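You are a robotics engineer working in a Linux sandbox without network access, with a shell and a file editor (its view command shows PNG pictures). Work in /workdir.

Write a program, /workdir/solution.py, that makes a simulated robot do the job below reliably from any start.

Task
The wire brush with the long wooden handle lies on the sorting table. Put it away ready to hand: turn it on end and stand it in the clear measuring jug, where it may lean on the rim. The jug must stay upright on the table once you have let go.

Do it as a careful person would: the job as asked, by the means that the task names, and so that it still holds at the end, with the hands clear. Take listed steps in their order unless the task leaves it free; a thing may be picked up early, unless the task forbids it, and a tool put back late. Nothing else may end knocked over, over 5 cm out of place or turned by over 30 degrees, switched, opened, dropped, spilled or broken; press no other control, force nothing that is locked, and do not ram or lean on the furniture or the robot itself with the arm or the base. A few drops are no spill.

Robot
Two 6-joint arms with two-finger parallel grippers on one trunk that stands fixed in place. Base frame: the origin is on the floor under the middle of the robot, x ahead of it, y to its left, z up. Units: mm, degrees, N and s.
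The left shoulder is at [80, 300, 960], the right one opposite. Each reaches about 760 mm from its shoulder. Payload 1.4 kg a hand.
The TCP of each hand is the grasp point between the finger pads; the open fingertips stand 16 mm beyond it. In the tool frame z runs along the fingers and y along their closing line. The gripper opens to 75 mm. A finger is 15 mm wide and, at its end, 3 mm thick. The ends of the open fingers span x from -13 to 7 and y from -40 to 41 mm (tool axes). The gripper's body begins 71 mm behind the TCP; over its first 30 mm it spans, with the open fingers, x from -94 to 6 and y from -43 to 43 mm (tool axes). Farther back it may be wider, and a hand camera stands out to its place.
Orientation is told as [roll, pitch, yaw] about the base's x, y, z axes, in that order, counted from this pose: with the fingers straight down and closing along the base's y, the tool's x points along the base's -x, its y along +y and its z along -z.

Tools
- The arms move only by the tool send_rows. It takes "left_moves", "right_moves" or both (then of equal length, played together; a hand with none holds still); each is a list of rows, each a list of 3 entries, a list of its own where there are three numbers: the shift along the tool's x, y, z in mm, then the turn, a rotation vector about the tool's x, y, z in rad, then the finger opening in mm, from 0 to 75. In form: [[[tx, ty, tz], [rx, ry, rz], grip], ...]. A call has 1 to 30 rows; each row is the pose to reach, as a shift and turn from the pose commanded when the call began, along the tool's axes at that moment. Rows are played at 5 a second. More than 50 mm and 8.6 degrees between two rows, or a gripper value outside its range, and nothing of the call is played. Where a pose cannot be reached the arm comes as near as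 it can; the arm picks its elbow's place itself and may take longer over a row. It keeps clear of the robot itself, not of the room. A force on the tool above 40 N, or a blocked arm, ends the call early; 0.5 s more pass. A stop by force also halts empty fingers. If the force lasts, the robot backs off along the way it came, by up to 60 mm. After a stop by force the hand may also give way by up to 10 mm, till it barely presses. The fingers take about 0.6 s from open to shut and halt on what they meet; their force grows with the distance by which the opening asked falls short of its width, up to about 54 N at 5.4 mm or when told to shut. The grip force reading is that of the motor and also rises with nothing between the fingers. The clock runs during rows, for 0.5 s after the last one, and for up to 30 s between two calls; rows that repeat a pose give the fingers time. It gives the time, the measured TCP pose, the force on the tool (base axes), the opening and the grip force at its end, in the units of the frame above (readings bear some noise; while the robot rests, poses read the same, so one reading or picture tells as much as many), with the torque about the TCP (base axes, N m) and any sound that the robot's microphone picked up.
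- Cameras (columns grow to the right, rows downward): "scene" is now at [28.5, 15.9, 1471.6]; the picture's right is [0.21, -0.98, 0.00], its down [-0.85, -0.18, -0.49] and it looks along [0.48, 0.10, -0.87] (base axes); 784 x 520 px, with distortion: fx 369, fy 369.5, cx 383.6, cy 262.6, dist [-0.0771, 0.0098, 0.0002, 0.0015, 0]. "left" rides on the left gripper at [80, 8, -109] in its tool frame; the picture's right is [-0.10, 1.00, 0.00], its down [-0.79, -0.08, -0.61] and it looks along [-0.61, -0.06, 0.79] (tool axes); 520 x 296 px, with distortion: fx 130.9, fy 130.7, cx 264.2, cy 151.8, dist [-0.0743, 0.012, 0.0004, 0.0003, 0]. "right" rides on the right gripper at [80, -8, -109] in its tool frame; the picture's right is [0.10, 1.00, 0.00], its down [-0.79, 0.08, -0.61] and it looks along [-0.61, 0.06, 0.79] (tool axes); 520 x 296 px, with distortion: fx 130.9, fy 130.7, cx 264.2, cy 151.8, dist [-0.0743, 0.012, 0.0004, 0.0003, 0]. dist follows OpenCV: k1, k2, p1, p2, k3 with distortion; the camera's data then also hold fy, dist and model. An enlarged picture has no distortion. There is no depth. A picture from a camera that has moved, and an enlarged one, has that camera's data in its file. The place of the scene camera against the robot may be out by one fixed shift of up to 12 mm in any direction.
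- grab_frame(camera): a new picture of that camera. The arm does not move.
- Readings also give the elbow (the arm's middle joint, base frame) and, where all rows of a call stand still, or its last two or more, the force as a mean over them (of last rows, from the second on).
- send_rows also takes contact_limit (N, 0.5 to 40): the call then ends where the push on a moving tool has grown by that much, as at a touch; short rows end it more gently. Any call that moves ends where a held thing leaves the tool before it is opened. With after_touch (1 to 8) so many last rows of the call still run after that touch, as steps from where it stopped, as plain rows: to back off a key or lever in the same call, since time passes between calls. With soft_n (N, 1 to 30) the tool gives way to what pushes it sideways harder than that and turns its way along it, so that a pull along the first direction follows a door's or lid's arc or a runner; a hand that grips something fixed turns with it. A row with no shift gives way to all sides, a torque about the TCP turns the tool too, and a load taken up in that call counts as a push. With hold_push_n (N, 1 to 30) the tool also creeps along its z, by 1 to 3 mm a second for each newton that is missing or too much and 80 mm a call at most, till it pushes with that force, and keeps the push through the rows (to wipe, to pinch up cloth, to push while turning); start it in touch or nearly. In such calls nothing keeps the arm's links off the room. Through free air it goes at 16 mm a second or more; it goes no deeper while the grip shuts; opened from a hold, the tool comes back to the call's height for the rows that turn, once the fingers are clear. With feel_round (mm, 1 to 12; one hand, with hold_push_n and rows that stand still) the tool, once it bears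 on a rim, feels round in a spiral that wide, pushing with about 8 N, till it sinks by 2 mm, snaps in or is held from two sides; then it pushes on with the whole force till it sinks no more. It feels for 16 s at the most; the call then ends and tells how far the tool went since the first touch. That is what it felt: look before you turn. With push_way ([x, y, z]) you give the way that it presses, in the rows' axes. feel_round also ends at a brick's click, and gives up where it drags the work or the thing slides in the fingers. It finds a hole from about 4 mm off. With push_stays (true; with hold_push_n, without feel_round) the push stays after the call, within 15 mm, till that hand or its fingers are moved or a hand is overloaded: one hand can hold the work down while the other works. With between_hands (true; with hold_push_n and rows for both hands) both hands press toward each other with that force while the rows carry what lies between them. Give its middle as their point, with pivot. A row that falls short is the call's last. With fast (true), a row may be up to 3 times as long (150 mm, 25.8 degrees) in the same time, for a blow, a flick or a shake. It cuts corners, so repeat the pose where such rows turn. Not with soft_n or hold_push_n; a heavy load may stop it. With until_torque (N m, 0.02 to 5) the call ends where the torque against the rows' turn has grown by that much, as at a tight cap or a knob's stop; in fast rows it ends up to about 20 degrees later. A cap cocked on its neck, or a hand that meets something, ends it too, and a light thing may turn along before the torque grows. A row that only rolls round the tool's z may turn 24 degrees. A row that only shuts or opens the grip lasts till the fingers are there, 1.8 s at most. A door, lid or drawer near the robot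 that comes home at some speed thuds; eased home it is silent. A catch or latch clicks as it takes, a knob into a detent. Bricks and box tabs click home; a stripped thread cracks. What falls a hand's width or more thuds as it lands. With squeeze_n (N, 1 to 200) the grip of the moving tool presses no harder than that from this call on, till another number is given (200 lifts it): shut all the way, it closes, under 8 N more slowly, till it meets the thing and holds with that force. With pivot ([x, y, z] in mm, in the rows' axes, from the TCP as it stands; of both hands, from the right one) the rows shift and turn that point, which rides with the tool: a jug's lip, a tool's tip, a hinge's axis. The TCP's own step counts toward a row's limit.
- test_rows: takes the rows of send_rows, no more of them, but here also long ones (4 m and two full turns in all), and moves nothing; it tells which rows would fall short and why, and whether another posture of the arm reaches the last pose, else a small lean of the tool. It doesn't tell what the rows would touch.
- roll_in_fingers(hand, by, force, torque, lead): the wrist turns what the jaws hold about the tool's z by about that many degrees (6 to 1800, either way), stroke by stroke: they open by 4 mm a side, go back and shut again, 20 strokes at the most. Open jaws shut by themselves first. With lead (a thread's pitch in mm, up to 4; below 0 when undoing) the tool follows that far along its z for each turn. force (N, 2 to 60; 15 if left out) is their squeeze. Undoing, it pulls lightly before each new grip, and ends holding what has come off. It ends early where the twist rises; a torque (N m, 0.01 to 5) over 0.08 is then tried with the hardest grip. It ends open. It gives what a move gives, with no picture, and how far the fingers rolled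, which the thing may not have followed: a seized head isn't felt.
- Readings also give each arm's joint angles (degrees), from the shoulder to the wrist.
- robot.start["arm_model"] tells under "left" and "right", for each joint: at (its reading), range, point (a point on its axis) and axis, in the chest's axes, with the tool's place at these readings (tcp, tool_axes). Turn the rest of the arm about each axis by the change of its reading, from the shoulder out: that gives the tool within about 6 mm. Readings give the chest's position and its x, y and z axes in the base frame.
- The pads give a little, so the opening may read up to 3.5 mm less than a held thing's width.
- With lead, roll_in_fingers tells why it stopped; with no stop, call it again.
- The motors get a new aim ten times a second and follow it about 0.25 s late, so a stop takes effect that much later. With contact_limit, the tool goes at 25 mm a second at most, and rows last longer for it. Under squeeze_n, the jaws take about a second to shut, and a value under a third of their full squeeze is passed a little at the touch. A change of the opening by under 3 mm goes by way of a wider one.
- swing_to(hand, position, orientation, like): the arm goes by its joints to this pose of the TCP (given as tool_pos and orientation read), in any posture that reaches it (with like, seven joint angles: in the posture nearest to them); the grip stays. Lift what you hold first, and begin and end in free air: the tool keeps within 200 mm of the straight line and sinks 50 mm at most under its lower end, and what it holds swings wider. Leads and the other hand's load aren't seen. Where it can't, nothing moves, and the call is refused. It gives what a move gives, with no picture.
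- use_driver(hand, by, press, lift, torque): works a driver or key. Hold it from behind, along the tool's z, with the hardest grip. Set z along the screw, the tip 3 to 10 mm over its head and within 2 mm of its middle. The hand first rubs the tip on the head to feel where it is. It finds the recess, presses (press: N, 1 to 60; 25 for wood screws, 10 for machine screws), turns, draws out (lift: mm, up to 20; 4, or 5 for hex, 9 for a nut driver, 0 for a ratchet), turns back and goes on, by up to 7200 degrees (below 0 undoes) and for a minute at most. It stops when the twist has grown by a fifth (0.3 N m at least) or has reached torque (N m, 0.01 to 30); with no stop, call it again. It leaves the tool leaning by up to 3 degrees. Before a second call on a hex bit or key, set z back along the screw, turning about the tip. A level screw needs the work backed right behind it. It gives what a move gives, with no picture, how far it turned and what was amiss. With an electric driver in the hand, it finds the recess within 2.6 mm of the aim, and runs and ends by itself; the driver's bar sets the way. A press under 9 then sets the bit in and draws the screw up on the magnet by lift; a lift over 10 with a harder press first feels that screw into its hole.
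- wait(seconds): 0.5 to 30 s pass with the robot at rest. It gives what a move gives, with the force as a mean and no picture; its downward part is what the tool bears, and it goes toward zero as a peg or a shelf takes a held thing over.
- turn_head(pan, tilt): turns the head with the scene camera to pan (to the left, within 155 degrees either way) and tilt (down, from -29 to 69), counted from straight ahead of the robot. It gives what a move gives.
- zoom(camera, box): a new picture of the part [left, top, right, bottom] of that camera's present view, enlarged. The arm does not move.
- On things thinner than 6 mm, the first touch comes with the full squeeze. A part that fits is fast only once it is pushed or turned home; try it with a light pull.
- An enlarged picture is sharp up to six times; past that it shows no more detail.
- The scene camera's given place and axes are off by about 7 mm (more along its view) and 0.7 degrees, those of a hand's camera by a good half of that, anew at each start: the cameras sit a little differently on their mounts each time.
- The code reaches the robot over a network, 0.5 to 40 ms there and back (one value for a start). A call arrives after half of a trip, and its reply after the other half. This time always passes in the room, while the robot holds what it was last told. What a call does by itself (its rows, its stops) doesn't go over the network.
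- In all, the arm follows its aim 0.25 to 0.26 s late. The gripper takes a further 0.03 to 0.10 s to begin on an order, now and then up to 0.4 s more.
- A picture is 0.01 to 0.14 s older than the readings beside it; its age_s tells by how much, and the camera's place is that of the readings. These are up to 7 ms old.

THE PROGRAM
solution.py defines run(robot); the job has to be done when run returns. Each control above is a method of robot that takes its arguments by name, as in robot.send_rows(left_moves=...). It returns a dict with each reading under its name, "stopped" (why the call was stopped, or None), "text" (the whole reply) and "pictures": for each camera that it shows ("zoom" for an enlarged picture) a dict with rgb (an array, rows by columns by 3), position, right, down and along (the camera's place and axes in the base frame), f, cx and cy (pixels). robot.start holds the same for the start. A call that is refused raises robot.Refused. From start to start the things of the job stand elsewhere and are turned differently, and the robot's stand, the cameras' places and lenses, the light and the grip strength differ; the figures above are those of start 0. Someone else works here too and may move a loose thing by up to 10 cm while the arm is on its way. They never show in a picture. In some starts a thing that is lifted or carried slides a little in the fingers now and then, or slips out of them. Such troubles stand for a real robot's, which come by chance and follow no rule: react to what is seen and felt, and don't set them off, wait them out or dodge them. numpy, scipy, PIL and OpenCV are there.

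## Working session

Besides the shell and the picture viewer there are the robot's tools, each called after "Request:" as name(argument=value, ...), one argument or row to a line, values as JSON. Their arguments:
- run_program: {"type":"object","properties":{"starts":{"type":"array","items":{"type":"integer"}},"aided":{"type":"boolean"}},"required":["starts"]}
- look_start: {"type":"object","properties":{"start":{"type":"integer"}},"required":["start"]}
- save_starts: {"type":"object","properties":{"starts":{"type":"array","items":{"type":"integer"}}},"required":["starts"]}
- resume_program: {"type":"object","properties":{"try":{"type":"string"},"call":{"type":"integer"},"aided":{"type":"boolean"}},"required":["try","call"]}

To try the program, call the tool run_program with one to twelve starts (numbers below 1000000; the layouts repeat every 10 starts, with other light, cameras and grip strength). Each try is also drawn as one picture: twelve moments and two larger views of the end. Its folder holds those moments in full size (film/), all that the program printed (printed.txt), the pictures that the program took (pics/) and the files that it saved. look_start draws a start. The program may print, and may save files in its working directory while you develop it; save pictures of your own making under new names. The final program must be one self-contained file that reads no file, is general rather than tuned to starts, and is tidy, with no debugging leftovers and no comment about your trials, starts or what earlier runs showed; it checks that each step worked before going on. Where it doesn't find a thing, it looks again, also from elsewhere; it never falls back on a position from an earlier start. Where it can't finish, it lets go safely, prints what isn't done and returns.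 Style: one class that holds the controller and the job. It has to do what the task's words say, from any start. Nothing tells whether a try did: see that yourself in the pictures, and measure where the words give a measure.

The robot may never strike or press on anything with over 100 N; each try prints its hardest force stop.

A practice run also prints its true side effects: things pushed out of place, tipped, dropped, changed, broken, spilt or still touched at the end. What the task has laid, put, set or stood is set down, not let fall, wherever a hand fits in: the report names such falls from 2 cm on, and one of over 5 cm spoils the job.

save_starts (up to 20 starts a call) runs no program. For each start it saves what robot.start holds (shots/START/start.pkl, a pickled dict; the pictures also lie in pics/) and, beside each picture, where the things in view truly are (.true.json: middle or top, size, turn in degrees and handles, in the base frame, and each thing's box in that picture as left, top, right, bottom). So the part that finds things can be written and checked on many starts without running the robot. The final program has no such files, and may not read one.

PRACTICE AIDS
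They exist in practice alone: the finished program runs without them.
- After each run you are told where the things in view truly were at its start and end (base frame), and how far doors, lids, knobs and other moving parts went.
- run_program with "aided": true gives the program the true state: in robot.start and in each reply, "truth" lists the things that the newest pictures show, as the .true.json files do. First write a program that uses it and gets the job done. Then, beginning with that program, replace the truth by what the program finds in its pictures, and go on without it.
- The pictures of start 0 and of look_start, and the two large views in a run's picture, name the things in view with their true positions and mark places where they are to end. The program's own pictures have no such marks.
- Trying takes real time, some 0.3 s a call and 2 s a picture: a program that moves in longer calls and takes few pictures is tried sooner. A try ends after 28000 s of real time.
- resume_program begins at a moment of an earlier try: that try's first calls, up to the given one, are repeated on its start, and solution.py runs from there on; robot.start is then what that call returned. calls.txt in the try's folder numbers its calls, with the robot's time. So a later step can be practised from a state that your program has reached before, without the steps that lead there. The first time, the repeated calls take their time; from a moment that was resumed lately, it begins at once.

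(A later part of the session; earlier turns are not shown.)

Request:
run_program(
  starts=[2000,2001,2002,2004,2005,2007,2009,2010,2011,2014,2017,2019],
)

```text
start 2000: the program ran to its end; ended at 256 s after 164 calls; force stops 0; side effects: none; picture: runs/025_start2000/film.png
truly, at the start (base frame, mm): wire brush middle [711.0, -139.0, 740.0], turned -5.0 degrees; measuring jug middle [493.0, -4.0, 792.0], turned 86.0 degrees; buckle middle [419.0, 491.0, 744.0], turned -90.0 degrees; buckle middle [490.0, 486.0, 745.0], turned 72.0 degrees; buckle middle [383.0, 525.0, 751.0], turned -37.0 degrees; buckle middle [447.0, 525.0, 754.0], turned -46.0 degrees; buckle middle [323.0, 531.0, 740.0], turned -49.0 degrees; buckle middle [529.0, 524.0, 745.0], turned 98.0 degrees; buckle middle [355.0, 566.0, 762.0], turned 111.0 degrees; buckle middle [570.0, 494.0, 739.0], turned 106.0 degrees; buckle middle [492.0, 553.0, 752.0], turned 17.0 degrees; buckle middle [352.0, 591.0, 736.0], turned 53.0 degrees; buckle middle [419.0, 613.0, 775.0], turned 80.0 degrees; buckle middle [598.0, 528.0, 745.0], turned 173.0 degrees; buckle middle [322.0, 604.0, 757.0], turned 17.0 degrees; buckle middle [548.0, 570.0, 746.0], turned 158.0 degrees
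truly, at the end (base frame, mm): wire brush middle [456.0, -39.0, 853.0], turned 24.0 degrees; measuring jug middle [494.0, -6.0, 792.0], turned 85.0 degrees; buckle middle [350.0, 569.0, 756.0], turned 113.0 degrees; buckle middle [322.0, 530.0, 738.0], turned -51.0 degrees; buckle middle [385.0, 520.0, 747.0], turned -41.0 degrees; buckle middle [322.0, 605.0, 754.0], turned 21.0 degrees; buckle middle [361.0, 616.0, 761.0], turned 51.0 degrees; buckle middle [324.0, 647.0, 762.0], turned -30.0 degrees; buckle middle [425.0, 492.0, 737.0], turned -91.0 degrees; buckle middle [421.0, 607.0, 769.0], turned 87.0 degrees; buckle middle [446.0, 525.0, 752.0], turned -48.0 degrees; buckle middle [384.0, 662.0, 775.0], turned 15.0 degrees; buckle middle [249.0, 640.0, 742.0], turned -136.0 degrees; buckle middle [326.0, 693.0, 779.0], turned -136.0 degrees; buckle middle [286.0, 691.0, 767.0], turned -178.0 degrees; buckle middle [473.0, 611.0, 764.0], turned -77.0 degrees
Setback: the brush is no longer where it was.
Setback: the brush slipped out of the fingers.
Setback: the brush slipped out of the fingers.
Done: the brush stands in the upright jug.

start 2001: the program ran to its end; ended at 87 s after 63 calls; force stops 0; side effects: none; picture: runs/025_start2001/film.png
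truly, at the start (base frame, mm): wire brush middle [555.0, -162.0, 740.0], turned 51.0 degrees; measuring jug middle [442.0, -48.0, 792.0], turned -36.0 degrees; buckle middle [419.0, 421.0, 744.0], turned -90.0 degrees; buckle middle [383.0, 454.0, 751.0], turned -37.0 degrees; buckle middle [490.0, 415.0, 745.0], turned 72.0 degrees; buckle middle [447.0, 454.0, 754.0], turned -46.0 degrees; buckle middle [323.0, 460.0, 740.0], turned -49.0 degrees; buckle middle [355.0, 495.0, 762.0], turned 111.0 degrees; buckle middle [492.0, 482.0, 752.0], turned 17.0 degrees; buckle middle [529.0, 453.0, 745.0], turned 98.0 degrees; buckle middle [422.0, 512.0, 746.0], turned 57.0 degrees; buckle middle [570.0, 423.0, 739.0], turned 106.0 degrees; buckle middle [419.0, 542.0, 775.0], turned 80.0 degrees; buckle middle [322.0, 534.0, 757.0], turned 17.0 degrees; buckle middle [362.0, 549.0, 773.0], turned 43.0 degrees; buckle middle [472.0, 538.0, 769.0], turned -75.0 degrees
truly, at the end (base frame, mm): wire brush middle [460.0, -67.0, 853.0], turned 121.0 degrees; measuring jug middle [442.0, -48.0, 792.0], turned -36.0 degrees; buckle middle [362.0, 549.0, 773.0], turned 43.0 degrees; buckle middle [332.0, 620.0, 791.0], turned -129.0 degrees; buckle middle [355.0, 495.0, 762.0], turned 111.0 degrees; buckle middle [322.0, 534.0, 757.0], turned 17.0 degrees; buckle middle [322.0, 578.0, 767.0], turned -32.0 degrees; buckle middle [382.0, 590.0, 784.0], turned 6.0 degrees; buckle middle [286.0, 621.0, 772.0], turned 179.0 degrees; buckle middle [419.0, 542.0, 775.0], turned 80.0 degrees; buckle middle [323.0, 460.0, 740.0], turned -49.0 degrees; buckle middle [249.0, 570.0, 746.0], turned -134.0 degrees; buckle middle [350.0, 665.0, 800.0], turned 155.0 degrees; buckle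 middle [383.0, 454.0, 751.0], turned -37.0 degrees; buckle middle [431.0, 615.0, 790.0], turned -70.0 degrees; buckle middle [401.0, 553.0, 750.0], turned 126.0 degrees
Setback: the brush is no longer where it was.
Done: the brush stands in the upright jug.

start 2002: the program ran to its end; ended at 69 s after 48 calls; force stops 0; side effects: none; picture: runs/025_start2002/film.png
truly, at the start (base frame, mm): wire brush middle [613.0, -255.0, 740.0], turned 58.0 degrees; measuring jug middle [372.0, -33.0, 792.0], turned -167.0 degrees; buckle middle [419.0, 421.0, 744.0], turned -90.0 degrees; buckle middle [383.0, 454.0, 751.0], turned -37.0 degrees; buckle middle [490.0, 415.0, 745.0], turned 72.0 degrees; buckle middle [447.0, 454.0, 754.0], turned -46.0 degrees; buckle middle [323.0, 460.0, 740.0], turned -49.0 degrees; buckle middle [355.0, 495.0, 762.0], turned 111.0 degrees; buckle middle [492.0, 482.0, 752.0], turned 17.0 degrees; buckle middle [529.0, 453.0, 745.0], turned 98.0 degrees; buckle middle [422.0, 512.0, 746.0], turned 57.0 degrees; buckle middle [570.0, 423.0, 739.0], turned 106.0 degrees; buckle middle [419.0, 542.0, 775.0], turned 80.0 degrees; buckle middle [322.0, 534.0, 757.0], turned 17.0 degrees; buckle middle [362.0, 549.0, 773.0], turned 43.0 degrees; buckle middle [472.0, 538.0, 769.0], turned -75.0 degrees
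truly, at the end (base frame, mm): wire brush middle [397.0, -21.0, 856.0], turned -127.0 degrees; measuring jug middle [372.0, -33.0, 792.0], turned -167.0 degrees; buckle middle [362.0, 549.0, 773.0], turned 43.0 degrees; buckle middle [332.0, 620.0, 791.0], turned -129.0 degrees; buckle middle [355.0, 495.0, 762.0], turned 111.0 degrees; buckle middle [322.0, 534.0, 757.0], turned 17.0 degrees; buckle middle [322.0, 578.0, 767.0], turned -32.0 degrees; buckle middle [382.0, 590.0, 784.0], turned 6.0 degrees; buckle middle [286.0, 621.0, 772.0], turned 179.0 degrees; buckle middle [323.0, 460.0, 740.0], turned -49.0 degrees; buckle middle [419.0, 542.0, 775.0], turned 80.0 degrees; buckle middle [249.0, 570.0, 746.0], turned -134.0 degrees; buckle middle [383.0, 454.0, 751.0], turned -37.0 degrees; buckle middle [350.0, 665.0, 800.0], turned 155.0 degrees; buckle middle [401.0, 553.0, 750.0], turned 126.0 degrees; buckle middle [431.0, 615.0, 790.0], turned -70.0 degrees
Done: the brush stands in the upright jug.

start 2004: the program ran to its end; ended at 154 s after 103 calls; force stops 0; side effects: none; picture: runs/025_start2004/film.png
truly, at the start (base frame, mm): wire brush middle [610.0, -91.0, 740.0], turned -138.0 degrees; measuring jug middle [441.0, 99.0, 792.0], turned 121.0 degrees; buckle middle [419.0, 491.0, 744.0], turned -90.0 degrees; buckle middle [490.0, 486.0, 745.0], turned 72.0 degrees; buckle middle [383.0, 525.0, 751.0], turned -37.0 degrees; buckle middle [447.0, 525.0, 754.0], turned -46.0 degrees; buckle middle [323.0, 531.0, 740.0], turned -49.0 degrees; buckle middle [529.0, 524.0, 745.0], turned 98.0 degrees; buckle middle [355.0, 566.0, 762.0], turned 111.0 degrees; buckle middle [570.0, 494.0, 739.0], turned 106.0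 degrees; buckle middle [492.0, 553.0, 752.0], turned 17.0 degrees; buckle middle [352.0, 591.0, 736.0], turned 53.0 degrees; buckle middle [419.0, 613.0, 775.0], turned 80.0 degrees; buckle middle [598.0, 528.0, 745.0], turned 173.0 degrees; buckle middle [548.0, 570.0, 746.0], turned 158.0 degrees; buckle middle [322.0, 604.0, 757.0], turned 17.0 degrees
truly, at the end (base frame, mm): wire brush middle [416.0, 102.0, 856.0], turned -39.0 degrees; measuring jug middle [441.0, 99.0, 792.0], turned 121.0 degrees; buckle middle [351.0, 569.0, 756.0], turned 108.0 degrees; buckle middle [322.0, 530.0, 738.0], turned -51.0 degrees; buckle middle [384.0, 522.0, 748.0], turned -37.0 degrees; buckle middle [322.0, 606.0, 755.0], turned 23.0 degrees; buckle middle [360.0, 619.0, 762.0], turned 55.0 degrees; buckle middle [323.0, 648.0, 763.0], turned -28.0 degrees; buckle middle [420.0, 609.0, 769.0], turned 81.0 degrees; buckle middle [424.0, 491.0, 738.0], turned -86.0 degrees; buckle middle [446.0, 525.0, 752.0], turned -47.0 degrees; buckle middle [382.0, 662.0, 775.0], turned 10.0 degrees; buckle middle [249.0, 640.0, 742.0], turned -135.0 degrees; buckle middle [328.0, 694.0, 779.0], turned -138.0 degrees; buckle middle [285.0, 691.0, 766.0], turned 175.0 degrees; buckle middle [474.0, 611.0, 764.0], turned -81.0 degrees
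Setback: the brush slipped out of the fingers.
Done: the brush stands in the upright jug.

start 2005: the program ran to its end; ended at 73 s after 52 calls; force stops 0; side effects: none; picture: runs/025_start2005/film.png
truly, at the start (base frame, mm): wire brush middle [660.0, -163.0, 740.0], turned -2.0 degrees; measuring jug middle [432.0, 10.0, 792.0], turned 161.0 degrees; buckle middle [419.0, 491.0, 744.0], turned -90.0 degrees; buckle middle [490.0, 486.0, 745.0], turned 72.0 degrees; buckle middle [383.0, 525.0, 751.0], turned -37.0 degrees; buckle middle [447.0, 525.0, 754.0], turned -46.0 degrees; buckle middle [323.0, 531.0, 740.0], turned -49.0 degrees; buckle middle [529.0, 524.0, 745.0], turned 98.0 degrees; buckle middle [355.0, 566.0, 762.0], turned 111.0 degrees; buckle middle [570.0, 494.0, 739.0], turned 106.0 degrees; buckle middle [492.0, 553.0, 752.0], turned 17.0 degrees; buckle middle [352.0, 591.0, 736.0], turned 53.0 degrees; buckle middle [419.0, 613.0, 775.0], turned 80.0 degrees; buckle middle [598.0, 528.0, 745.0], turned 173.0 degrees; buckle middle [548.0, 570.0, 746.0], turned 158.0 degrees; buckle middle [322.0, 604.0, 757.0], turned 17.0 degrees
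truly, at the end (base frame, mm): wire brush middle [406.0, -4.0, 854.0], turned 12.0 degrees; measuring jug middle [432.0, 10.0, 792.0], turned 161.0 degrees; buckle middle [355.0, 566.0, 762.0], turned 111.0 degrees; buckle middle [323.0, 531.0, 740.0], turned -49.0 degrees; buckle middle [383.0, 525.0, 751.0], turned -37.0 degrees; buckle middle [322.0, 604.0, 757.0], turned 17.0 degrees; buckle middle [362.0, 620.0, 773.0], turned 43.0 degrees; buckle middle [419.0, 491.0, 744.0], turned -90.0 degrees; buckle middle [419.0, 613.0, 775.0], turned 80.0 degrees; buckle middle [322.0, 649.0, 767.0], turned -32.0 degrees; buckle middle [447.0, 525.0, 754.0], turned -46.0 degrees; buckle middle [352.0, 591.0, 736.0], turned 53.0 degrees; buckle middle [382.0, 661.0, 784.0], turned 6.0 degrees; buckle middle [332.0, 691.0, 791.0], turned -129.0 degrees; buckle middle [422.0, 583.0, 746.0], turned 57.0 degrees; buckle middle [249.0, 641.0, 746.0], turned -134.0 degrees
Done: the brush stands in the upright jug.

start 2007: the program ran to its end; ended at 188 s after 122 calls; force stops 0; side effects: none; picture: runs/025_start2007/film.png
truly, at the start (base frame, mm): wire brush middle [604.0, 14.0, 740.0], turned 150.0 degrees; measuring jug middle [503.0, -71.0, 792.0], turned 133.0 degrees; buckle middle [419.0, 562.0, 744.0], turned -90.0 degrees; buckle middle [490.0, 556.0, 745.0], turned 72.0 degrees; buckle middle [383.0, 596.0, 751.0], turned -37.0 degrees; buckle middle [447.0, 595.0, 754.0], turned -46.0 degrees; buckle middle [323.0, 601.0, 740.0], turned -49.0 degrees; buckle middle [570.0, 564.0, 739.0], turned 106.0 degrees; buckle middle [529.0, 595.0, 745.0], turned 98.0 degrees; buckle middle [492.0, 624.0, 752.0], turned 17.0 degrees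; buckle middle [355.0, 637.0, 762.0], turned 111.0 degrees; buckle middle [598.0, 598.0, 745.0], turned 173.0 degrees; buckle middle [548.0, 640.0, 746.0], turned 158.0 degrees; buckle middle [419.0, 684.0, 775.0], turned 80.0 degrees; buckle middle [322.0, 675.0, 757.0], turned 17.0 degrees; buckle middle [472.0, 679.0, 769.0], turned -75.0 degrees
truly, at the end (base frame, mm): wire brush middle [517.0, -86.0, 856.0], turned 127.0 degrees; measuring jug middle [503.0, -71.0, 792.0], turned 133.0 degrees; buckle middle [383.0, 596.0, 751.0], turned -37.0 degrees; buckle middle [323.0, 601.0, 740.0], turned -49.0 degrees; buckle middle [355.0, 637.0, 762.0], turned 111.0 degrees; buckle middle [419.0, 562.0, 744.0], turned -90.0 degrees; buckle middle [447.0, 595.0, 754.0], turned -46.0 degrees; buckle middle [322.0, 675.0, 757.0], turned 17.0 degrees; buckle middle [362.0, 691.0, 773.0], turned 43.0 degrees; buckle middle [419.0, 684.0, 775.0], turned 80.0 degrees; buckle middle [490.0, 556.0, 745.0], turned 72.0 degrees; buckle middle [422.0, 653.0, 746.0], turned 57.0 degrees; buckle middle [322.0, 720.0, 767.0], turned -32.0 degrees; buckle middle [382.0, 731.0, 784.0], turned 6.0 degrees; buckle middle [492.0, 624.0, 752.0], turned 17.0 degrees; buckle middle [249.0, 711.0, 746.0], turned -134.0 degrees
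Setback: the brush is no longer where it was.
Setback: the jug is out of reach with this grasp.
Done: the brush stands in the upright jug.

start 2009: the program ran to its end; ended at 112 s after 76 calls; force stops 0; side effects: none; picture: runs/025_start2009/film.png
truly, at the start (base frame, mm): wire brush middle [646.0, -1.0, 740.0], turned 150.0 degrees; measuring jug middle [511.0, -87.0, 792.0], turned -71.0 degrees; buckle middle [384.0, 527.0, 744.0], turned -90.0 degrees; buckle middle [455.0, 521.0, 745.0], turned 72.0 degrees; buckle middle [411.0, 560.0, 754.0], turned -46.0 degrees; buckle middle [348.0, 560.0, 751.0], turned -37.0 degrees; buckle middle [534.0, 529.0, 739.0], turned 106.0 degrees; buckle middle [494.0, 559.0, 745.0], turned 98.0 degrees; buckle middle [456.0, 588.0, 752.0], turned 17.0 degrees; buckle middle [287.0, 566.0, 740.0], turned -49.0 degrees; buckle middle [320.0, 601.0, 762.0], turned 111.0 degrees; buckle middle [562.0, 563.0, 745.0], turned 173.0 degrees; buckle middle [512.0, 605.0, 746.0], turned 158.0 degrees; buckle middle [437.0, 644.0, 769.0], turned -75.0 degrees; buckle middle [383.0, 648.0, 775.0], turned 80.0 degrees; buckle middle [317.0, 626.0, 736.0], turned 53.0 degrees
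truly, at the end (base frame, mm): wire brush middle [515.0, -82.0, 856.0], turned 100.0 degrees; measuring jug middle [511.0, -87.0, 792.0], turned -71.0 degrees; buckle middle [348.0, 560.0, 751.0], turned -37.0 degrees; buckle middle [320.0, 601.0, 762.0], turned 111.0 degrees; buckle middle [384.0, 527.0, 744.0], turned -90.0 degrees; buckle middle [287.0, 566.0, 740.0], turned -49.0 degrees; buckle middle [411.0, 560.0, 754.0], turned -46.0 degrees; buckle middle [327.0, 655.0, 773.0], turned 43.0 degrees; buckle middle [286.0, 640.0, 757.0], turned 17.0 degrees; buckle middle [383.0, 648.0, 775.0], turned 80.0 degrees; buckle middle [386.0, 618.0, 746.0], turned 57.0 degrees; buckle middle [455.0, 521.0, 745.0], turned 72.0 degrees; buckle middle [347.0, 696.0, 784.0], turned 6.0 degrees; buckle middle [287.0, 684.0, 767.0], turned -32.0 degrees; buckle middle [456.0, 588.0, 752.0], turned 17.0 degrees; buckle middle [365.0, 659.0, 750.0], turned 126.0 degrees
Done: the brush stands in the upright jug.

start 2010: the program ran to its end; ended at 161 s after 106 calls; force stops 0; side effects: none; picture: runs/025_start2010/film.png
truly, at the start (base frame, mm): wire brush middle [711.0, -139.0, 740.0], turned -5.0 degrees; measuring jug middle [493.0, -4.0, 792.0], turned 86.0 degrees; buckle middle [419.0, 491.0, 744.0], turned -90.0 degrees; buckle middle [490.0, 486.0, 745.0], turned 72.0 degrees; buckle middle [383.0, 525.0, 751.0], turned -37.0 degrees; buckle middle [447.0, 525.0, 754.0], turned -46.0 degrees; buckle middle [323.0, 531.0, 740.0], turned -49.0 degrees; buckle middle [529.0, 524.0, 745.0], turned 98.0 degrees; buckle middle [355.0, 566.0, 762.0], turned 111.0 degrees; buckle middle [570.0, 494.0, 739.0], turned 106.0 degrees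; buckle middle [492.0, 553.0, 752.0], turned 17.0 degrees; buckle middle [419.0, 613.0, 775.0], turned 80.0 degrees; buckle middle [598.0, 528.0, 745.0], turned 173.0 degrees; buckle middle [548.0, 570.0, 746.0], turned 158.0 degrees; buckle middle [322.0, 604.0, 757.0], turned 17.0 degrees; buckle middle [472.0, 609.0, 769.0], turned -75.0 degrees
truly, at the end (base frame, mm): wire brush middle [500.0, -22.0, 856.0], turned 130.0 degrees; measuring jug middle [493.0, -4.0, 792.0], turned 86.0 degrees; buckle middle [350.0, 568.0, 756.0], turned 112.0 degrees; buckle middle [323.0, 530.0, 738.0], turned -50.0 degrees; buckle middle [386.0, 521.0, 747.0], turned -43.0 degrees; buckle middle [322.0, 605.0, 755.0], turned 22.0 degrees; buckle middle [361.0, 617.0, 760.0], turned 52.0 degrees; buckle middle [422.0, 491.0, 740.0], turned -89.0 degrees; buckle middle [325.0, 647.0, 763.0], turned -31.0 degrees; buckle middle [419.0, 608.0, 769.0], turned 83.0 degrees; buckle middle [446.0, 525.0, 752.0], turned -48.0 degrees; buckle middle [384.0, 664.0, 774.0], turned 11.0 degrees; buckle middle [249.0, 640.0, 742.0], turned -136.0 degrees; buckle middle [327.0, 694.0, 779.0], turned -140.0 degrees; buckle middle [285.0, 691.0, 767.0], turned 179.0 degrees; buckle middle [473.0, 611.0, 764.0], turned -77.0 degrees
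Setback: the brush slipped out of the fingers.
Setback: the right arm fell short of its goal.
Done: the brush stands in the upright jug.

start 2011: the program ran to its end; ended at 70 s after 49 calls; force stops 0; side effects: none; picture: runs/025_start2011/film.png
truly, at the start (base frame, mm): wire brush middle [555.0, -162.0, 740.0], turned 51.0 degrees; measuring jug middle [442.0, -48.0, 792.0], turned -36.0 degrees; buckle middle [419.0, 421.0, 744.0], turned -90.0 degrees; buckle middle [383.0, 454.0, 751.0], turned -37.0 degrees; buckle middle [490.0, 415.0, 745.0], turned 72.0 degrees; buckle middle [447.0, 454.0, 754.0], turned -46.0 degrees; buckle middle [323.0, 460.0, 740.0], turned -49.0 degrees; buckle middle [355.0, 495.0, 762.0], turned 111.0 degrees; buckle middle [492.0, 482.0, 752.0], turned 17.0 degrees; buckle middle [529.0, 453.0, 745.0], turned 98.0 degrees; buckle middle [422.0, 512.0, 746.0], turned 57.0 degrees; buckle middle [570.0, 423.0, 739.0], turned 106.0 degrees; buckle middle [419.0, 542.0, 775.0], turned 80.0 degrees; buckle middle [322.0, 534.0, 757.0], turned 17.0 degrees; buckle middle [362.0, 549.0, 773.0], turned 43.0 degrees; buckle middle [472.0, 538.0, 769.0], turned -75.0 degrees
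truly, at the end (base frame, mm): wire brush middle [430.0, -29.0, 856.0], turned -82.0 degrees; measuring jug middle [442.0, -48.0, 792.0], turned -36.0 degrees; buckle middle [362.0, 549.0, 773.0], turned 43.0 degrees; buckle middle [332.0, 620.0, 791.0], turned -129.0 degrees; buckle middle [355.0, 495.0, 762.0], turned 111.0 degrees; buckle middle [322.0, 534.0, 757.0], turned 17.0 degrees; buckle middle [322.0, 578.0, 767.0], turned -32.0 degrees; buckle middle [382.0, 590.0, 784.0], turned 6.0 degrees; buckle middle [286.0, 621.0, 772.0], turned 179.0 degrees; buckle middle [419.0, 542.0, 775.0], turned 80.0 degrees; buckle middle [323.0, 460.0, 740.0], turned -49.0 degrees; buckle middle [249.0, 570.0, 746.0], turned -134.0 degrees; buckle middle [383.0, 454.0, 751.0], turned -37.0 degrees; buckle middle [350.0, 665.0, 800.0], turned 155.0 degrees; buckle middle [431.0, 615.0, 790.0], turned -70.0 degrees; buckle middle [401.0, 553.0, 750.0], turned 126.0 degrees
Done: the brush stands in the upright jug.

start 2014: the program ran to its end; ended at 118 s after 79 calls; force stops 0; side effects: none; picture: runs/025_start2014/film.png
truly, at the start (base frame, mm): wire brush middle [610.0, -91.0, 740.0], turned -138.0 degrees; measuring jug middle [441.0, 99.0, 792.0], turned 121.0 degrees; buckle middle [419.0, 491.0, 744.0], turned -90.0 degrees; buckle middle [490.0, 486.0, 745.0], turned 72.0 degrees; buckle middle [383.0, 525.0, 751.0], turned -37.0 degrees; buckle middle [447.0, 525.0, 754.0], turned -46.0 degrees; buckle middle [323.0, 531.0, 740.0], turned -49.0 degrees; buckle middle [529.0, 524.0, 745.0], turned 98.0 degrees; buckle middle [355.0, 566.0, 762.0], turned 111.0 degrees; buckle middle [570.0, 494.0, 739.0], turned 106.0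 degrees; buckle middle [492.0, 553.0, 752.0], turned 17.0 degrees; buckle middle [419.0, 613.0, 775.0], turned 80.0 degrees; buckle middle [598.0, 528.0, 745.0], turned 173.0 degrees; buckle middle [322.0, 604.0, 757.0], turned 17.0 degrees; buckle middle [548.0, 570.0, 746.0], turned 158.0 degrees; buckle middle [472.0, 609.0, 769.0], turned -75.0 degrees
truly, at the end (base frame, mm): wire brush middle [456.0, 78.0, 856.0], turned 126.0 degrees; measuring jug middle [441.0, 99.0, 792.0], turned 121.0 degrees; buckle middle [351.0, 569.0, 756.0], turned 108.0 degrees; buckle middle [322.0, 530.0, 738.0], turned -51.0 degrees; buckle middle [385.0, 521.0, 747.0], turned -41.0 degrees; buckle middle [322.0, 606.0, 754.0], turned 22.0 degrees; buckle middle [360.0, 619.0, 762.0], turned 55.0 degrees; buckle middle [323.0, 648.0, 763.0], turned -28.0 degrees; buckle middle [424.0, 491.0, 738.0], turned -87.0 degrees; buckle middle [420.0, 609.0, 769.0], turned 81.0 degrees; buckle middle [446.0, 525.0, 752.0], turned -48.0 degrees; buckle middle [382.0, 662.0, 775.0], turned 10.0 degrees; buckle middle [249.0, 640.0, 742.0], turned -134.0 degrees; buckle middle [328.0, 694.0, 779.0], turned -138.0 degrees; buckle middle [285.0, 691.0, 766.0], turned 174.0 degrees; buckle middle [474.0, 611.0, 764.0], turned -80.0 degrees
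Done: the brush stands in the upright jug.

start 2017: the program ran to its end; ended at 113 s after 99 calls; force stops 0; side effects: none; picture: runs/025_start2017/film.png
truly, at the start (base frame, mm): wire brush middle [604.0, 14.0, 740.0], turned 150.0 degrees; measuring jug middle [503.0, -71.0, 792.0], turned 133.0 degrees; buckle middle [419.0, 562.0, 744.0], turned -90.0 degrees; buckle middle [490.0, 556.0, 745.0], turned 72.0 degrees; buckle middle [383.0, 596.0, 751.0], turned -37.0 degrees; buckle middle [447.0, 595.0, 754.0], turned -46.0 degrees; buckle middle [323.0, 601.0, 740.0], turned -49.0 degrees; buckle middle [570.0, 564.0, 739.0], turned 106.0 degrees; buckle middle [529.0, 595.0, 745.0], turned 98.0 degrees; buckle middle [492.0, 624.0, 752.0], turned 17.0 degrees; buckle middle [355.0, 637.0, 762.0], turned 111.0 degrees; buckle middle [598.0, 598.0, 745.0], turned 173.0 degrees; buckle middle [548.0, 640.0, 746.0], turned 158.0 degrees; buckle middle [419.0, 684.0, 775.0], turned 80.0 degrees; buckle middle [322.0, 675.0, 757.0], turned 17.0 degrees; buckle middle [472.0, 679.0, 769.0], turned -75.0 degrees
truly, at the end (base frame, mm): wire brush middle [869.0, 2.0, 738.0], turned 106.0 degrees; measuring jug middle [503.0, -71.0, 792.0], turned 133.0 degrees; buckle middle [383.0, 596.0, 751.0], turned -37.0 degrees; buckle middle [323.0, 601.0, 740.0], turned -49.0 degrees; buckle middle [355.0, 637.0, 762.0], turned 111.0 degrees; buckle middle [419.0, 562.0, 744.0], turned -90.0 degrees; buckle middle [447.0, 595.0, 754.0], turned -46.0 degrees; buckle middle [322.0, 675.0, 757.0], turned 17.0 degrees; buckle middle [362.0, 691.0, 773.0], turned 43.0 degrees; buckle middle [419.0, 684.0, 775.0], turned 80.0 degrees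; buckle middle [490.0, 556.0, 745.0], turned 72.0 degrees; buckle middle [422.0, 653.0, 746.0], turned 57.0 degrees; buckle middle [322.0, 720.0, 767.0], turned -32.0 degrees; buckle middle [382.0, 731.0, 784.0], turned 6.0 degrees; buckle middle [249.0, 711.0, 746.0], turned -134.0 degrees; buckle middle [492.0, 624.0, 752.0], turned 17.0 degrees
Setback: the brush slipped out of the fingers.
Setback: the brush is out of reach.
Setback: the brush is out of reach.
Setback: the brush is out of reach.
Setback: the brush is out of reach.
Setback: the brush is out of reach.
Setback: the brush is out of reach.
Setback: the brush is out of reach.
Setback: the brush is out of reach.
Setback: the brush is out of reach.
Setback: the brush is out of reach.
Setback: the brush is out of reach.
Setback: the brush is out of reach.
Not done: the brush was not seen standing in the jug.

start 2019: the program ran to its end; ended at 111 s after 73 calls; force stops 0; side effects: none; picture: runs/025_start2019/film.png
truly, at the start (base frame, mm): wire brush middle [646.0, -1.0, 740.0], turned 150.0 degrees; measuring jug middle [511.0, -87.0, 792.0], turned -71.0 degrees; buckle middle [384.0, 527.0, 744.0], turned -90.0 degrees; buckle middle [455.0, 521.0, 745.0], turned 72.0 degrees; buckle middle [411.0, 560.0, 754.0], turned -46.0 degrees; buckle middle [348.0, 560.0, 751.0], turned -37.0 degrees; buckle middle [534.0, 529.0, 739.0], turned 106.0 degrees; buckle middle [494.0, 559.0, 745.0], turned 98.0 degrees; buckle middle [456.0, 588.0, 752.0], turned 17.0 degrees; buckle middle [287.0, 566.0, 740.0], turned -49.0 degrees; buckle middle [320.0, 601.0, 762.0], turned 111.0 degrees; buckle middle [562.0, 563.0, 745.0], turned 173.0 degrees; buckle middle [512.0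, 605.0, 746.0], turned 158.0 degrees; buckle middle [437.0, 644.0, 769.0], turned -75.0 degrees; buckle middle [383.0, 648.0, 775.0], turned 80.0 degrees; buckle middle [317.0, 626.0, 736.0], turned 53.0 degrees
truly, at the end (base frame, mm): wire brush middle [513.0, -79.0, 856.0], turned 94.0 degrees; measuring jug middle [511.0, -87.0, 792.0], turned -71.0 degrees; buckle middle [348.0, 560.0, 751.0], turned -37.0 degrees; buckle middle [320.0, 601.0, 762.0], turned 111.0 degrees; buckle middle [384.0, 527.0, 744.0], turned -90.0 degrees; buckle middle [287.0, 566.0, 740.0], turned -49.0 degrees; buckle middle [411.0, 560.0, 754.0], turned -46.0 degrees; buckle middle [327.0, 655.0, 773.0], turned 43.0 degrees; buckle middle [286.0, 640.0, 757.0], turned 17.0 degrees; buckle middle [383.0, 648.0, 775.0], turned 80.0 degrees; buckle middle [386.0, 618.0, 746.0], turned 57.0 degrees; buckle middle [455.0, 521.0, 745.0], turned 72.0 degrees; buckle middle [365.0, 659.0, 750.0], turned 126.0 degrees; buckle middle [456.0, 588.0, 752.0], turned 17.0 degrees; buckle middle [437.0, 644.0, 769.0], turned -75.0 degrees; buckle middle [494.0, 559.0, 745.0], turned 98.0 degrees
Done: the brush stands in the upright jug.
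```

View /workdir/runs/025_start2017/film.png

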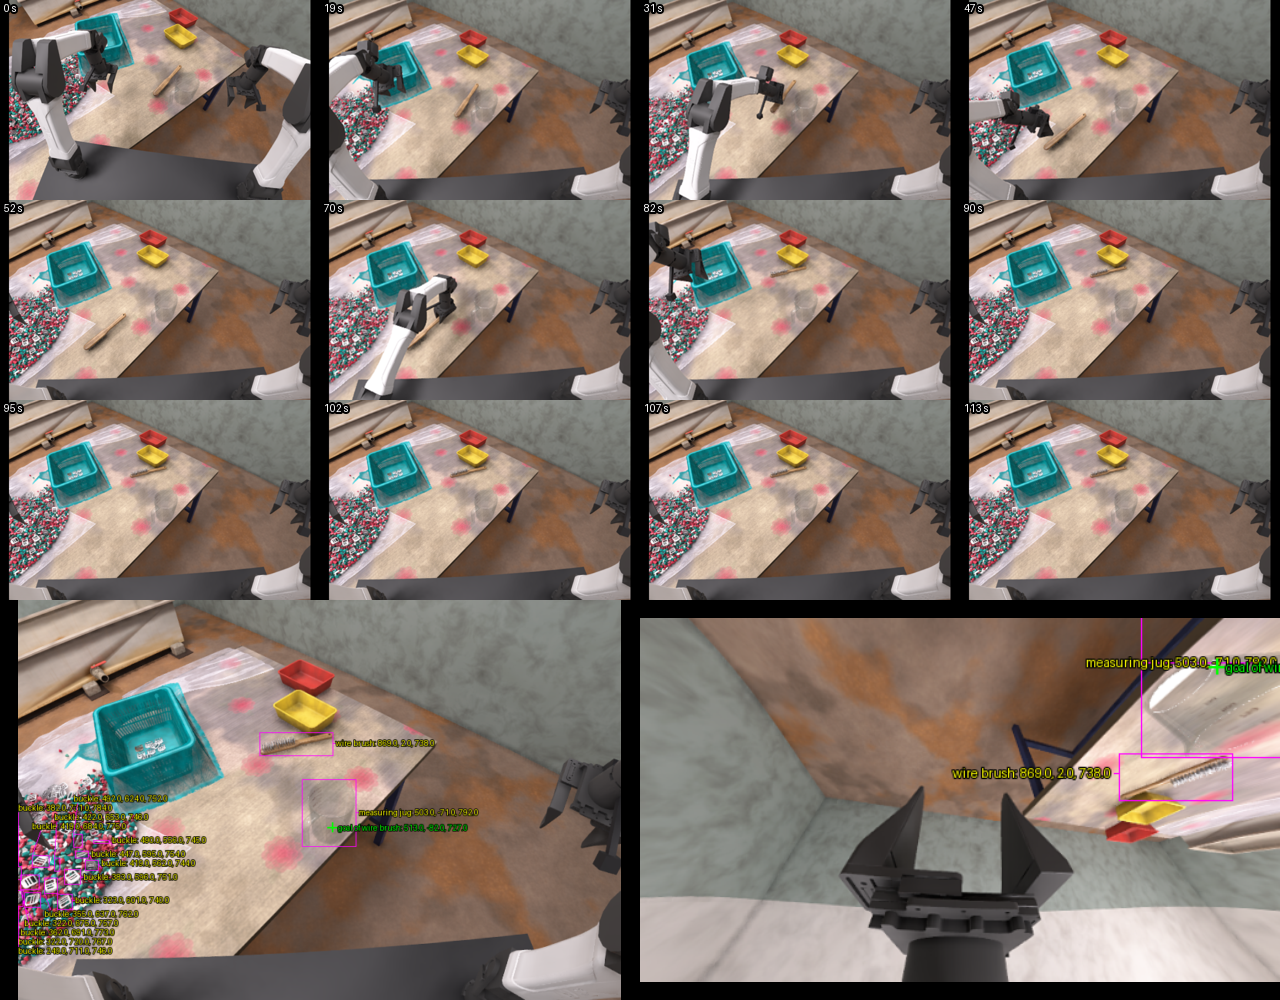

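View /workdir/runs/025_start2010/film.png

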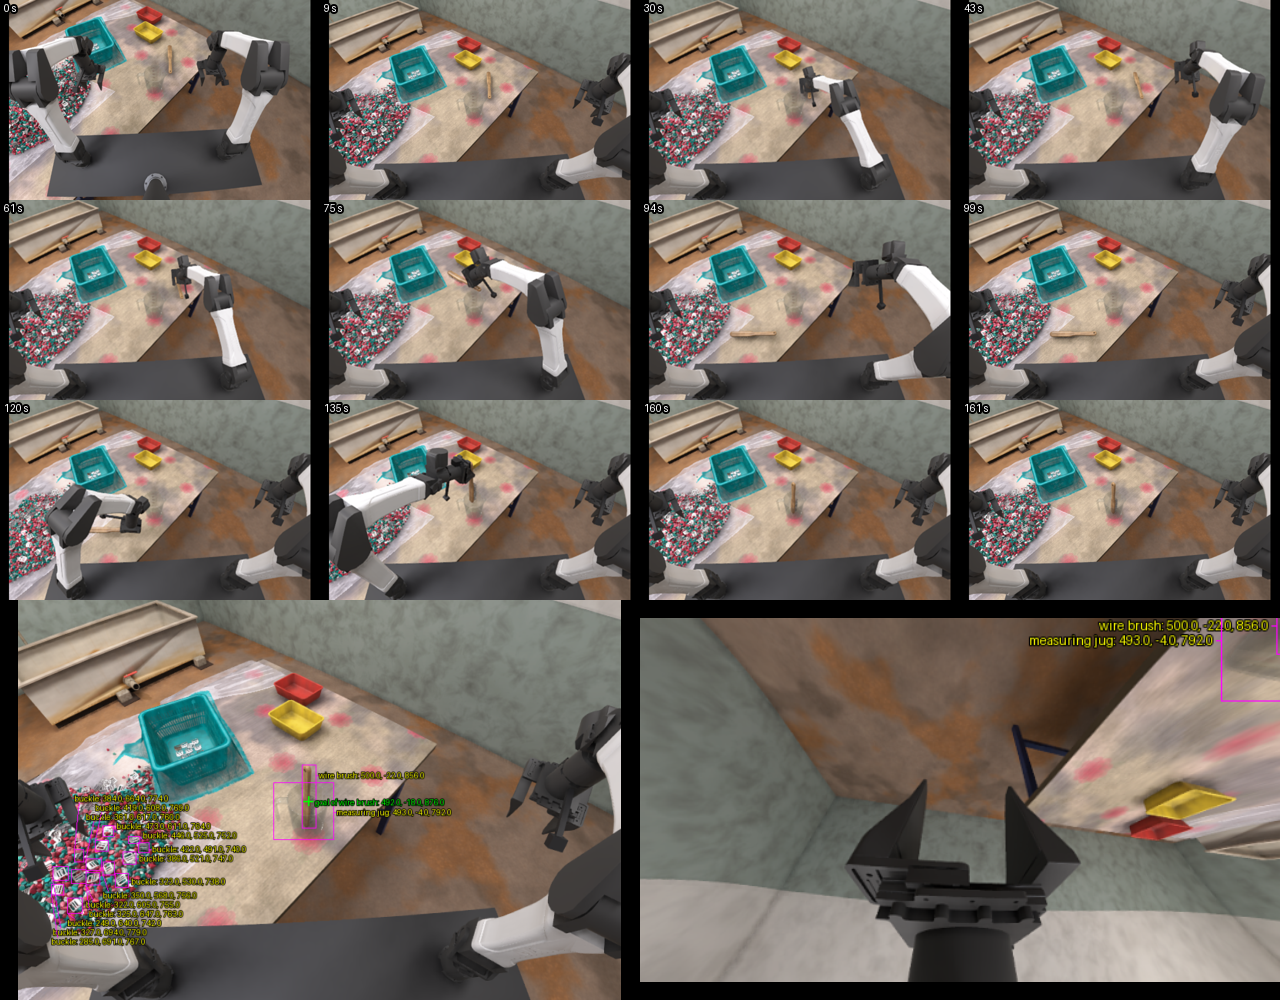

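```bash
cd /workdir; head -56 runs/025_start2017/calls.txt | tr '\n' ';'; echo; ls runs/025_start2017/pics | grep png | head -40 | tr '\n' ' '; echo; echo; head -70 runs/025_start2010/calls.txt | tr '\n' ';'; echo; ls runs/025_start2010/pics | grep png | tr '\n' ' '
```

```text
1 4.0 s send_rows;2 7.9 s send_rows;3 9.1 s turn_head;4 9.1 s grab_frame;5 9.6 s zoom;6 10.6 s zoom;7 18.7 s send_rows;8 21.6 s send_rows;9 21.6 s grab_frame;10 23.0 s send_rows;11 23.0 s zoom;12 25.7 s send_rows;13 25.7 s grab_frame;14 25.9 s zoom;15 27.8 s send_rows;16 29.5 s send_rows;17 31.5 s send_rows;18 31.5 s grab_frame;19 36.8 s send_rows;20 38.6 s send_rows;21 39.7 s send_rows;22 40.9 s send_rows;23 42.0 s send_rows;24 43.2 s send_rows;25 44.7 s send_rows;26 47.1 s send_rows;27 50.2 s send_rows;28 52.3 s send_rows;29 52.4 s grab_frame;30 52.8 s zoom;31 52.9 s zoom;32 54.0 s zoom;33 57.9 s send_rows;34 60.2 s send_rows;35 60.3 s grab_frame;36 61.8 s send_rows;37 61.8 s zoom;38 64.3 s send_rows;39 64.3 s grab_frame;40 64.5 s zoom;41 66.0 s send_rows;42 66.0 s grab_frame;43 66.3 s zoom;44 68.2 s send_rows;45 69.9 s send_rows;46 71.9 s send_rows;47 71.9 s grab_frame;48 76.4 s send_rows;49 78.2 s send_rows;50 82.0 s send_rows;51 84.8 s send_rows;52 84.8 s grab_frame;53 85.2 s zoom;54 85.4 s zoom;55 86.6 s zoom;56 87.4 s grab_frame;
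000_left.png 000_right.png 000_scene.png 005_scene.png 006_zoom.png 007_zoom.png 011_left.png 013_zoom.png 016_left.png 017_zoom.png 022_left.png 037_scene.png 038_zoom.png 039_zoom.png 040_zoom.png 044_left.png 046_zoom.png 049_left.png 050_zoom.png 052_left.png 053_zoom.png 058_left.png 065_scene.png 066_zoom.png 067_zoom.png 068_zoom.png 069_scene.png 070_zoom.png 071_zoom.png 072_zoom.png 073_scene.png 074_zoom.png 075_zoom.png 076_zoom.png 077_scene.png 078_zoom.png 079_zoom.png 080_zoom.png 081_scene.png 082_zoom.png 

1 4.0 s send_rows;2 7.8 s send_rows;3 9.0 s turn_head;4 9.0 s grab_frame;5 9.5 s zoom;6 10.5 s zoom;7 17.3 s send_rows;8 20.3 s send_rows;9 20.4 s grab_frame;10 21.7 s send_rows;11 21.7 s zoom;12 24.4 s send_rows;13 24.5 s grab_frame;14 24.7 s zoom;15 26.4 s send_rows;16 26.4 s grab_frame;17 26.6 s zoom;18 28.5 s send_rows;19 29.6 s send_rows;20 31.4 s send_rows;21 33.3 s send_rows;22 33.3 s grab_frame;23 37.6 s send_rows;24 39.4 s send_rows;25 43.4 s send_rows;26 46.3 s send_rows;27 46.3 s grab_frame;28 46.8 s zoom;29 46.9 s zoom;30 48.3 s zoom;31 54.7 s send_rows;32 57.5 s send_rows;33 57.5 s grab_frame;34 58.8 s send_rows;35 58.9 s zoom;36 61.4 s send_rows;37 61.4 s grab_frame;38 61.6 s zoom;39 63.3 s send_rows;40 63.3 s grab_frame;41 63.5 s zoom;42 65.3 s send_rows;43 66.5 s send_rows;44 68.2 s send_rows;45 70.2 s send_rows;46 70.2 s grab_frame;47 75.2 s send_rows;48 78.3 s send_rows;49 80.1 s send_rows;50 81.2 s send_rows;51 82.3 s send_rows;52 83.5 s send_rows;53 85.2 s send_rows;54 87.3 s send_rows;55 91.1 s send_rows;56 94.0 s send_rows;57 96.9 s send_rows;58 99.3 s send_rows;59 99.4 s grab_frame;60 99.8 s zoom;61 100.0 s zoom;62 101.2 s zoom;63 105.6 s send_rows;64 108.4 s send_rows;65 108.5 s grab_frame;66 110.0 s send_rows;67 110.0 s zoom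;68 112.6 s send_rows;69 112.6 s grab_frame;70 112.8 s zoom;
000_left.png 000_right.png 000_scene.png 005_scene.png 006_zoom.png 007_zoom.png 011_right.png 013_zoom.png 016_right.png 017_zoom.png 019_right.png 020_zoom.png 026_right.png 033_scene.png 034_zoom.png 035_zoom.png 036_zoom.png 040_right.png 042_zoom.png 045_right.png 046_zoom.png 048_right.png 049_zoom.png 055_right.png 073_scene.png 074_zoom.png 075_zoom.png 076_zoom.png 080_left.png 082_zoom.png 085_left.png 086_zoom.png 088_left.png 089_zoom.png 094_left.png 098_left.png 099_zoom.png 101_left.png 102_zoom.png 112_zoom.png 126_scene.png 127_zoom.png 128_zoom.png 
```

```bash
cd /workdir && cat dev/rec.py; cat dev/spots.py | head -50; cat dev/ed.py; cat runs/025_start2017/pics/058_left.json; nproc
```

```text
import sys; sys.path.insert(0,'/workdir')
from main import *
import main, pickle
np.set_printoptions(precision=1,suppress=True,linewidth=190)
def load(d): return pickle.load(open(f'/workdir/runs/{d}/log.pkl','rb'))
def true_brush(T):
    b=T.get('wire brush')
    if not b: return None
    c=np.array(b['centre']); h=np.array(b['handles'][0])
    return c,h,b
def draw(view,F,img,col):
    st=np.linspace(-125,125,26); hw=np.interp(st,[-115,-9,16],[12,10,15])
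    P=np.vstack([vec(st,hw,0),vec(st,-hw,0)[::-1]])
    s=img.shape[1]/view['rgb'].shape[1]
    cv2.polylines(img,[np.int32(project(view,to_base(F,P))*s)],True,col,1)
class Replay:
    Refused=KeyError
    def __init__(s,L,rec): s.calls=L['calls'][rec['calls'][0]:rec['calls'][1]]; s.start=L['start']; s.i=0
    def __getattr__(s,n):
        def f(**k):
            c=s.calls[min(s.i,len(s.calls)-1)]; s.i+=1; return c[2]
        return f
def job_at(L,rec):
    J=BrushJob(Replay(L,rec)); J.__dict__.update(rec['state']); return J
from rec import *
import sys,time
ims=[]
for run in sys.argv[1:]:
    L=load(run)
    r=[r for r in L['rec'] if r['name']=='choose_grasp'][0]; J=job_at(L,r)
    J.map_table(J.view_of(J.scene,'scene')); level=r['args'][0]
    t0=time.time(); hand,grasp,serves=J.choose_grasp(level)
    xs=np.arange(850,150,-1.6); ys=np.arange(650,-350,-1.6)
    g=vec(xs[:,None],ys,TABLE)
    im=np.nan_to_num(sample(J.scene,J.scene['rgb'].astype(np.float32),g)).astype(np.uint8)[...,::-1].copy()
    px=lambda p:(int((650-p[1])/1.6),int((850-p[0])/1.6))
    def arrow(F,col): a,b=to_base(F,np.array([[-133.,0,0],[133,0,0]])); cv2.arrowedLine(im,px(a),px(b),col,2)
    def handd(h,t,col):
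        _,c,rad=arm_at(h,joints_for(h,t))
        for a,b in zip(c[:19],rad): cv2.circle(im,px(a),int(b/1.6),col,1)
        return (J.lookup(J.cover_map,c[:19])-rad[:19]).min()
    arrow(level,(0,0,255)); msg=''
    if not serves:
        goal,cost=J.best_spot(hand,grasp,level@grasp,*J.handy_spots()); l2=goal@inv(grasp); arrow(l2,(255,0,0)); d1=handd(hand,goal,(255,128,0))
        J.regrasps=1; h2,g2,s2=J.choose_grasp(l2); d2=handd(h2,l2@g2,(0,160,0))
        b=to_base(l2,BRUSH_BALLS[:,:3])
        msg=f'{l2[:2,3]} {heading_of(l2):.0f} cost {cost:.2f} then {h2} {s2} things: brush {J.lookup(J.cover_map,b).min():.0f} hand {d1:.0f} {d2:.0f} edge {J.lookup(J.edge_map,b)[[0,4,7]]} jug {J.room_for(b,BRUSH_BALLS[:,3])[0].min():.0f}'
    print(run,hand,serves,grasp[:3,3],grasp[:3,2]*10,f"{time.time()-t0:.0f}s",msg)
    cv2.putText(im,run,(5,15),0,.5,(255,255,255),1); ims.append(im)
cv2.imwrite('/tmp/top.png',np.vstack([np.hstack(ims[i:i+2]) for i in range(0,len(ims),2)]))
s=open('/workdir/main.py').read()
def rep(a,b):
    global s
    assert s.count(a)>=1,('missing',a)
    s=s.replace(a,b)
def between(a,b,new):
    global s
    i=s.index(a); j=s.index(b,i); s=s[:i]+new+s[j:]
def save(): open('/workdir/main.py','w').write(s)
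{"position": [442.3, 212.1, 927.2], "right": [0.7921, 0.6103, -0.0143], "down": [0.5439, -0.6948, 0.4707], "along": [0.2773, -0.3806, -0.8822], "f": 130.9, "cx": 264.2, "cy": 151.8, "fy": 130.7, "dist": [-0.0743, 0.012, 0.0004, 0.0003, 0], "model": "radial", "age_s": 0.026}2
```

```bash
cd /workdir && python3 - <<'E'
import cv2,numpy as np
d='runs/025_start2017/pics/'
def tile(n):
    im=cv2.resize(cv2.imread(d+n+'.png'),(390,250)); cv2.putText(im,n,(5,20),0,0.6,(0,0,0),2); return im
cv2.imwrite('dev/m2017.png',np.hstack([tile(n) for n in ('040_zoom','052_left','058_left','068_zoom')]))
E
```

```text
(no output)
```

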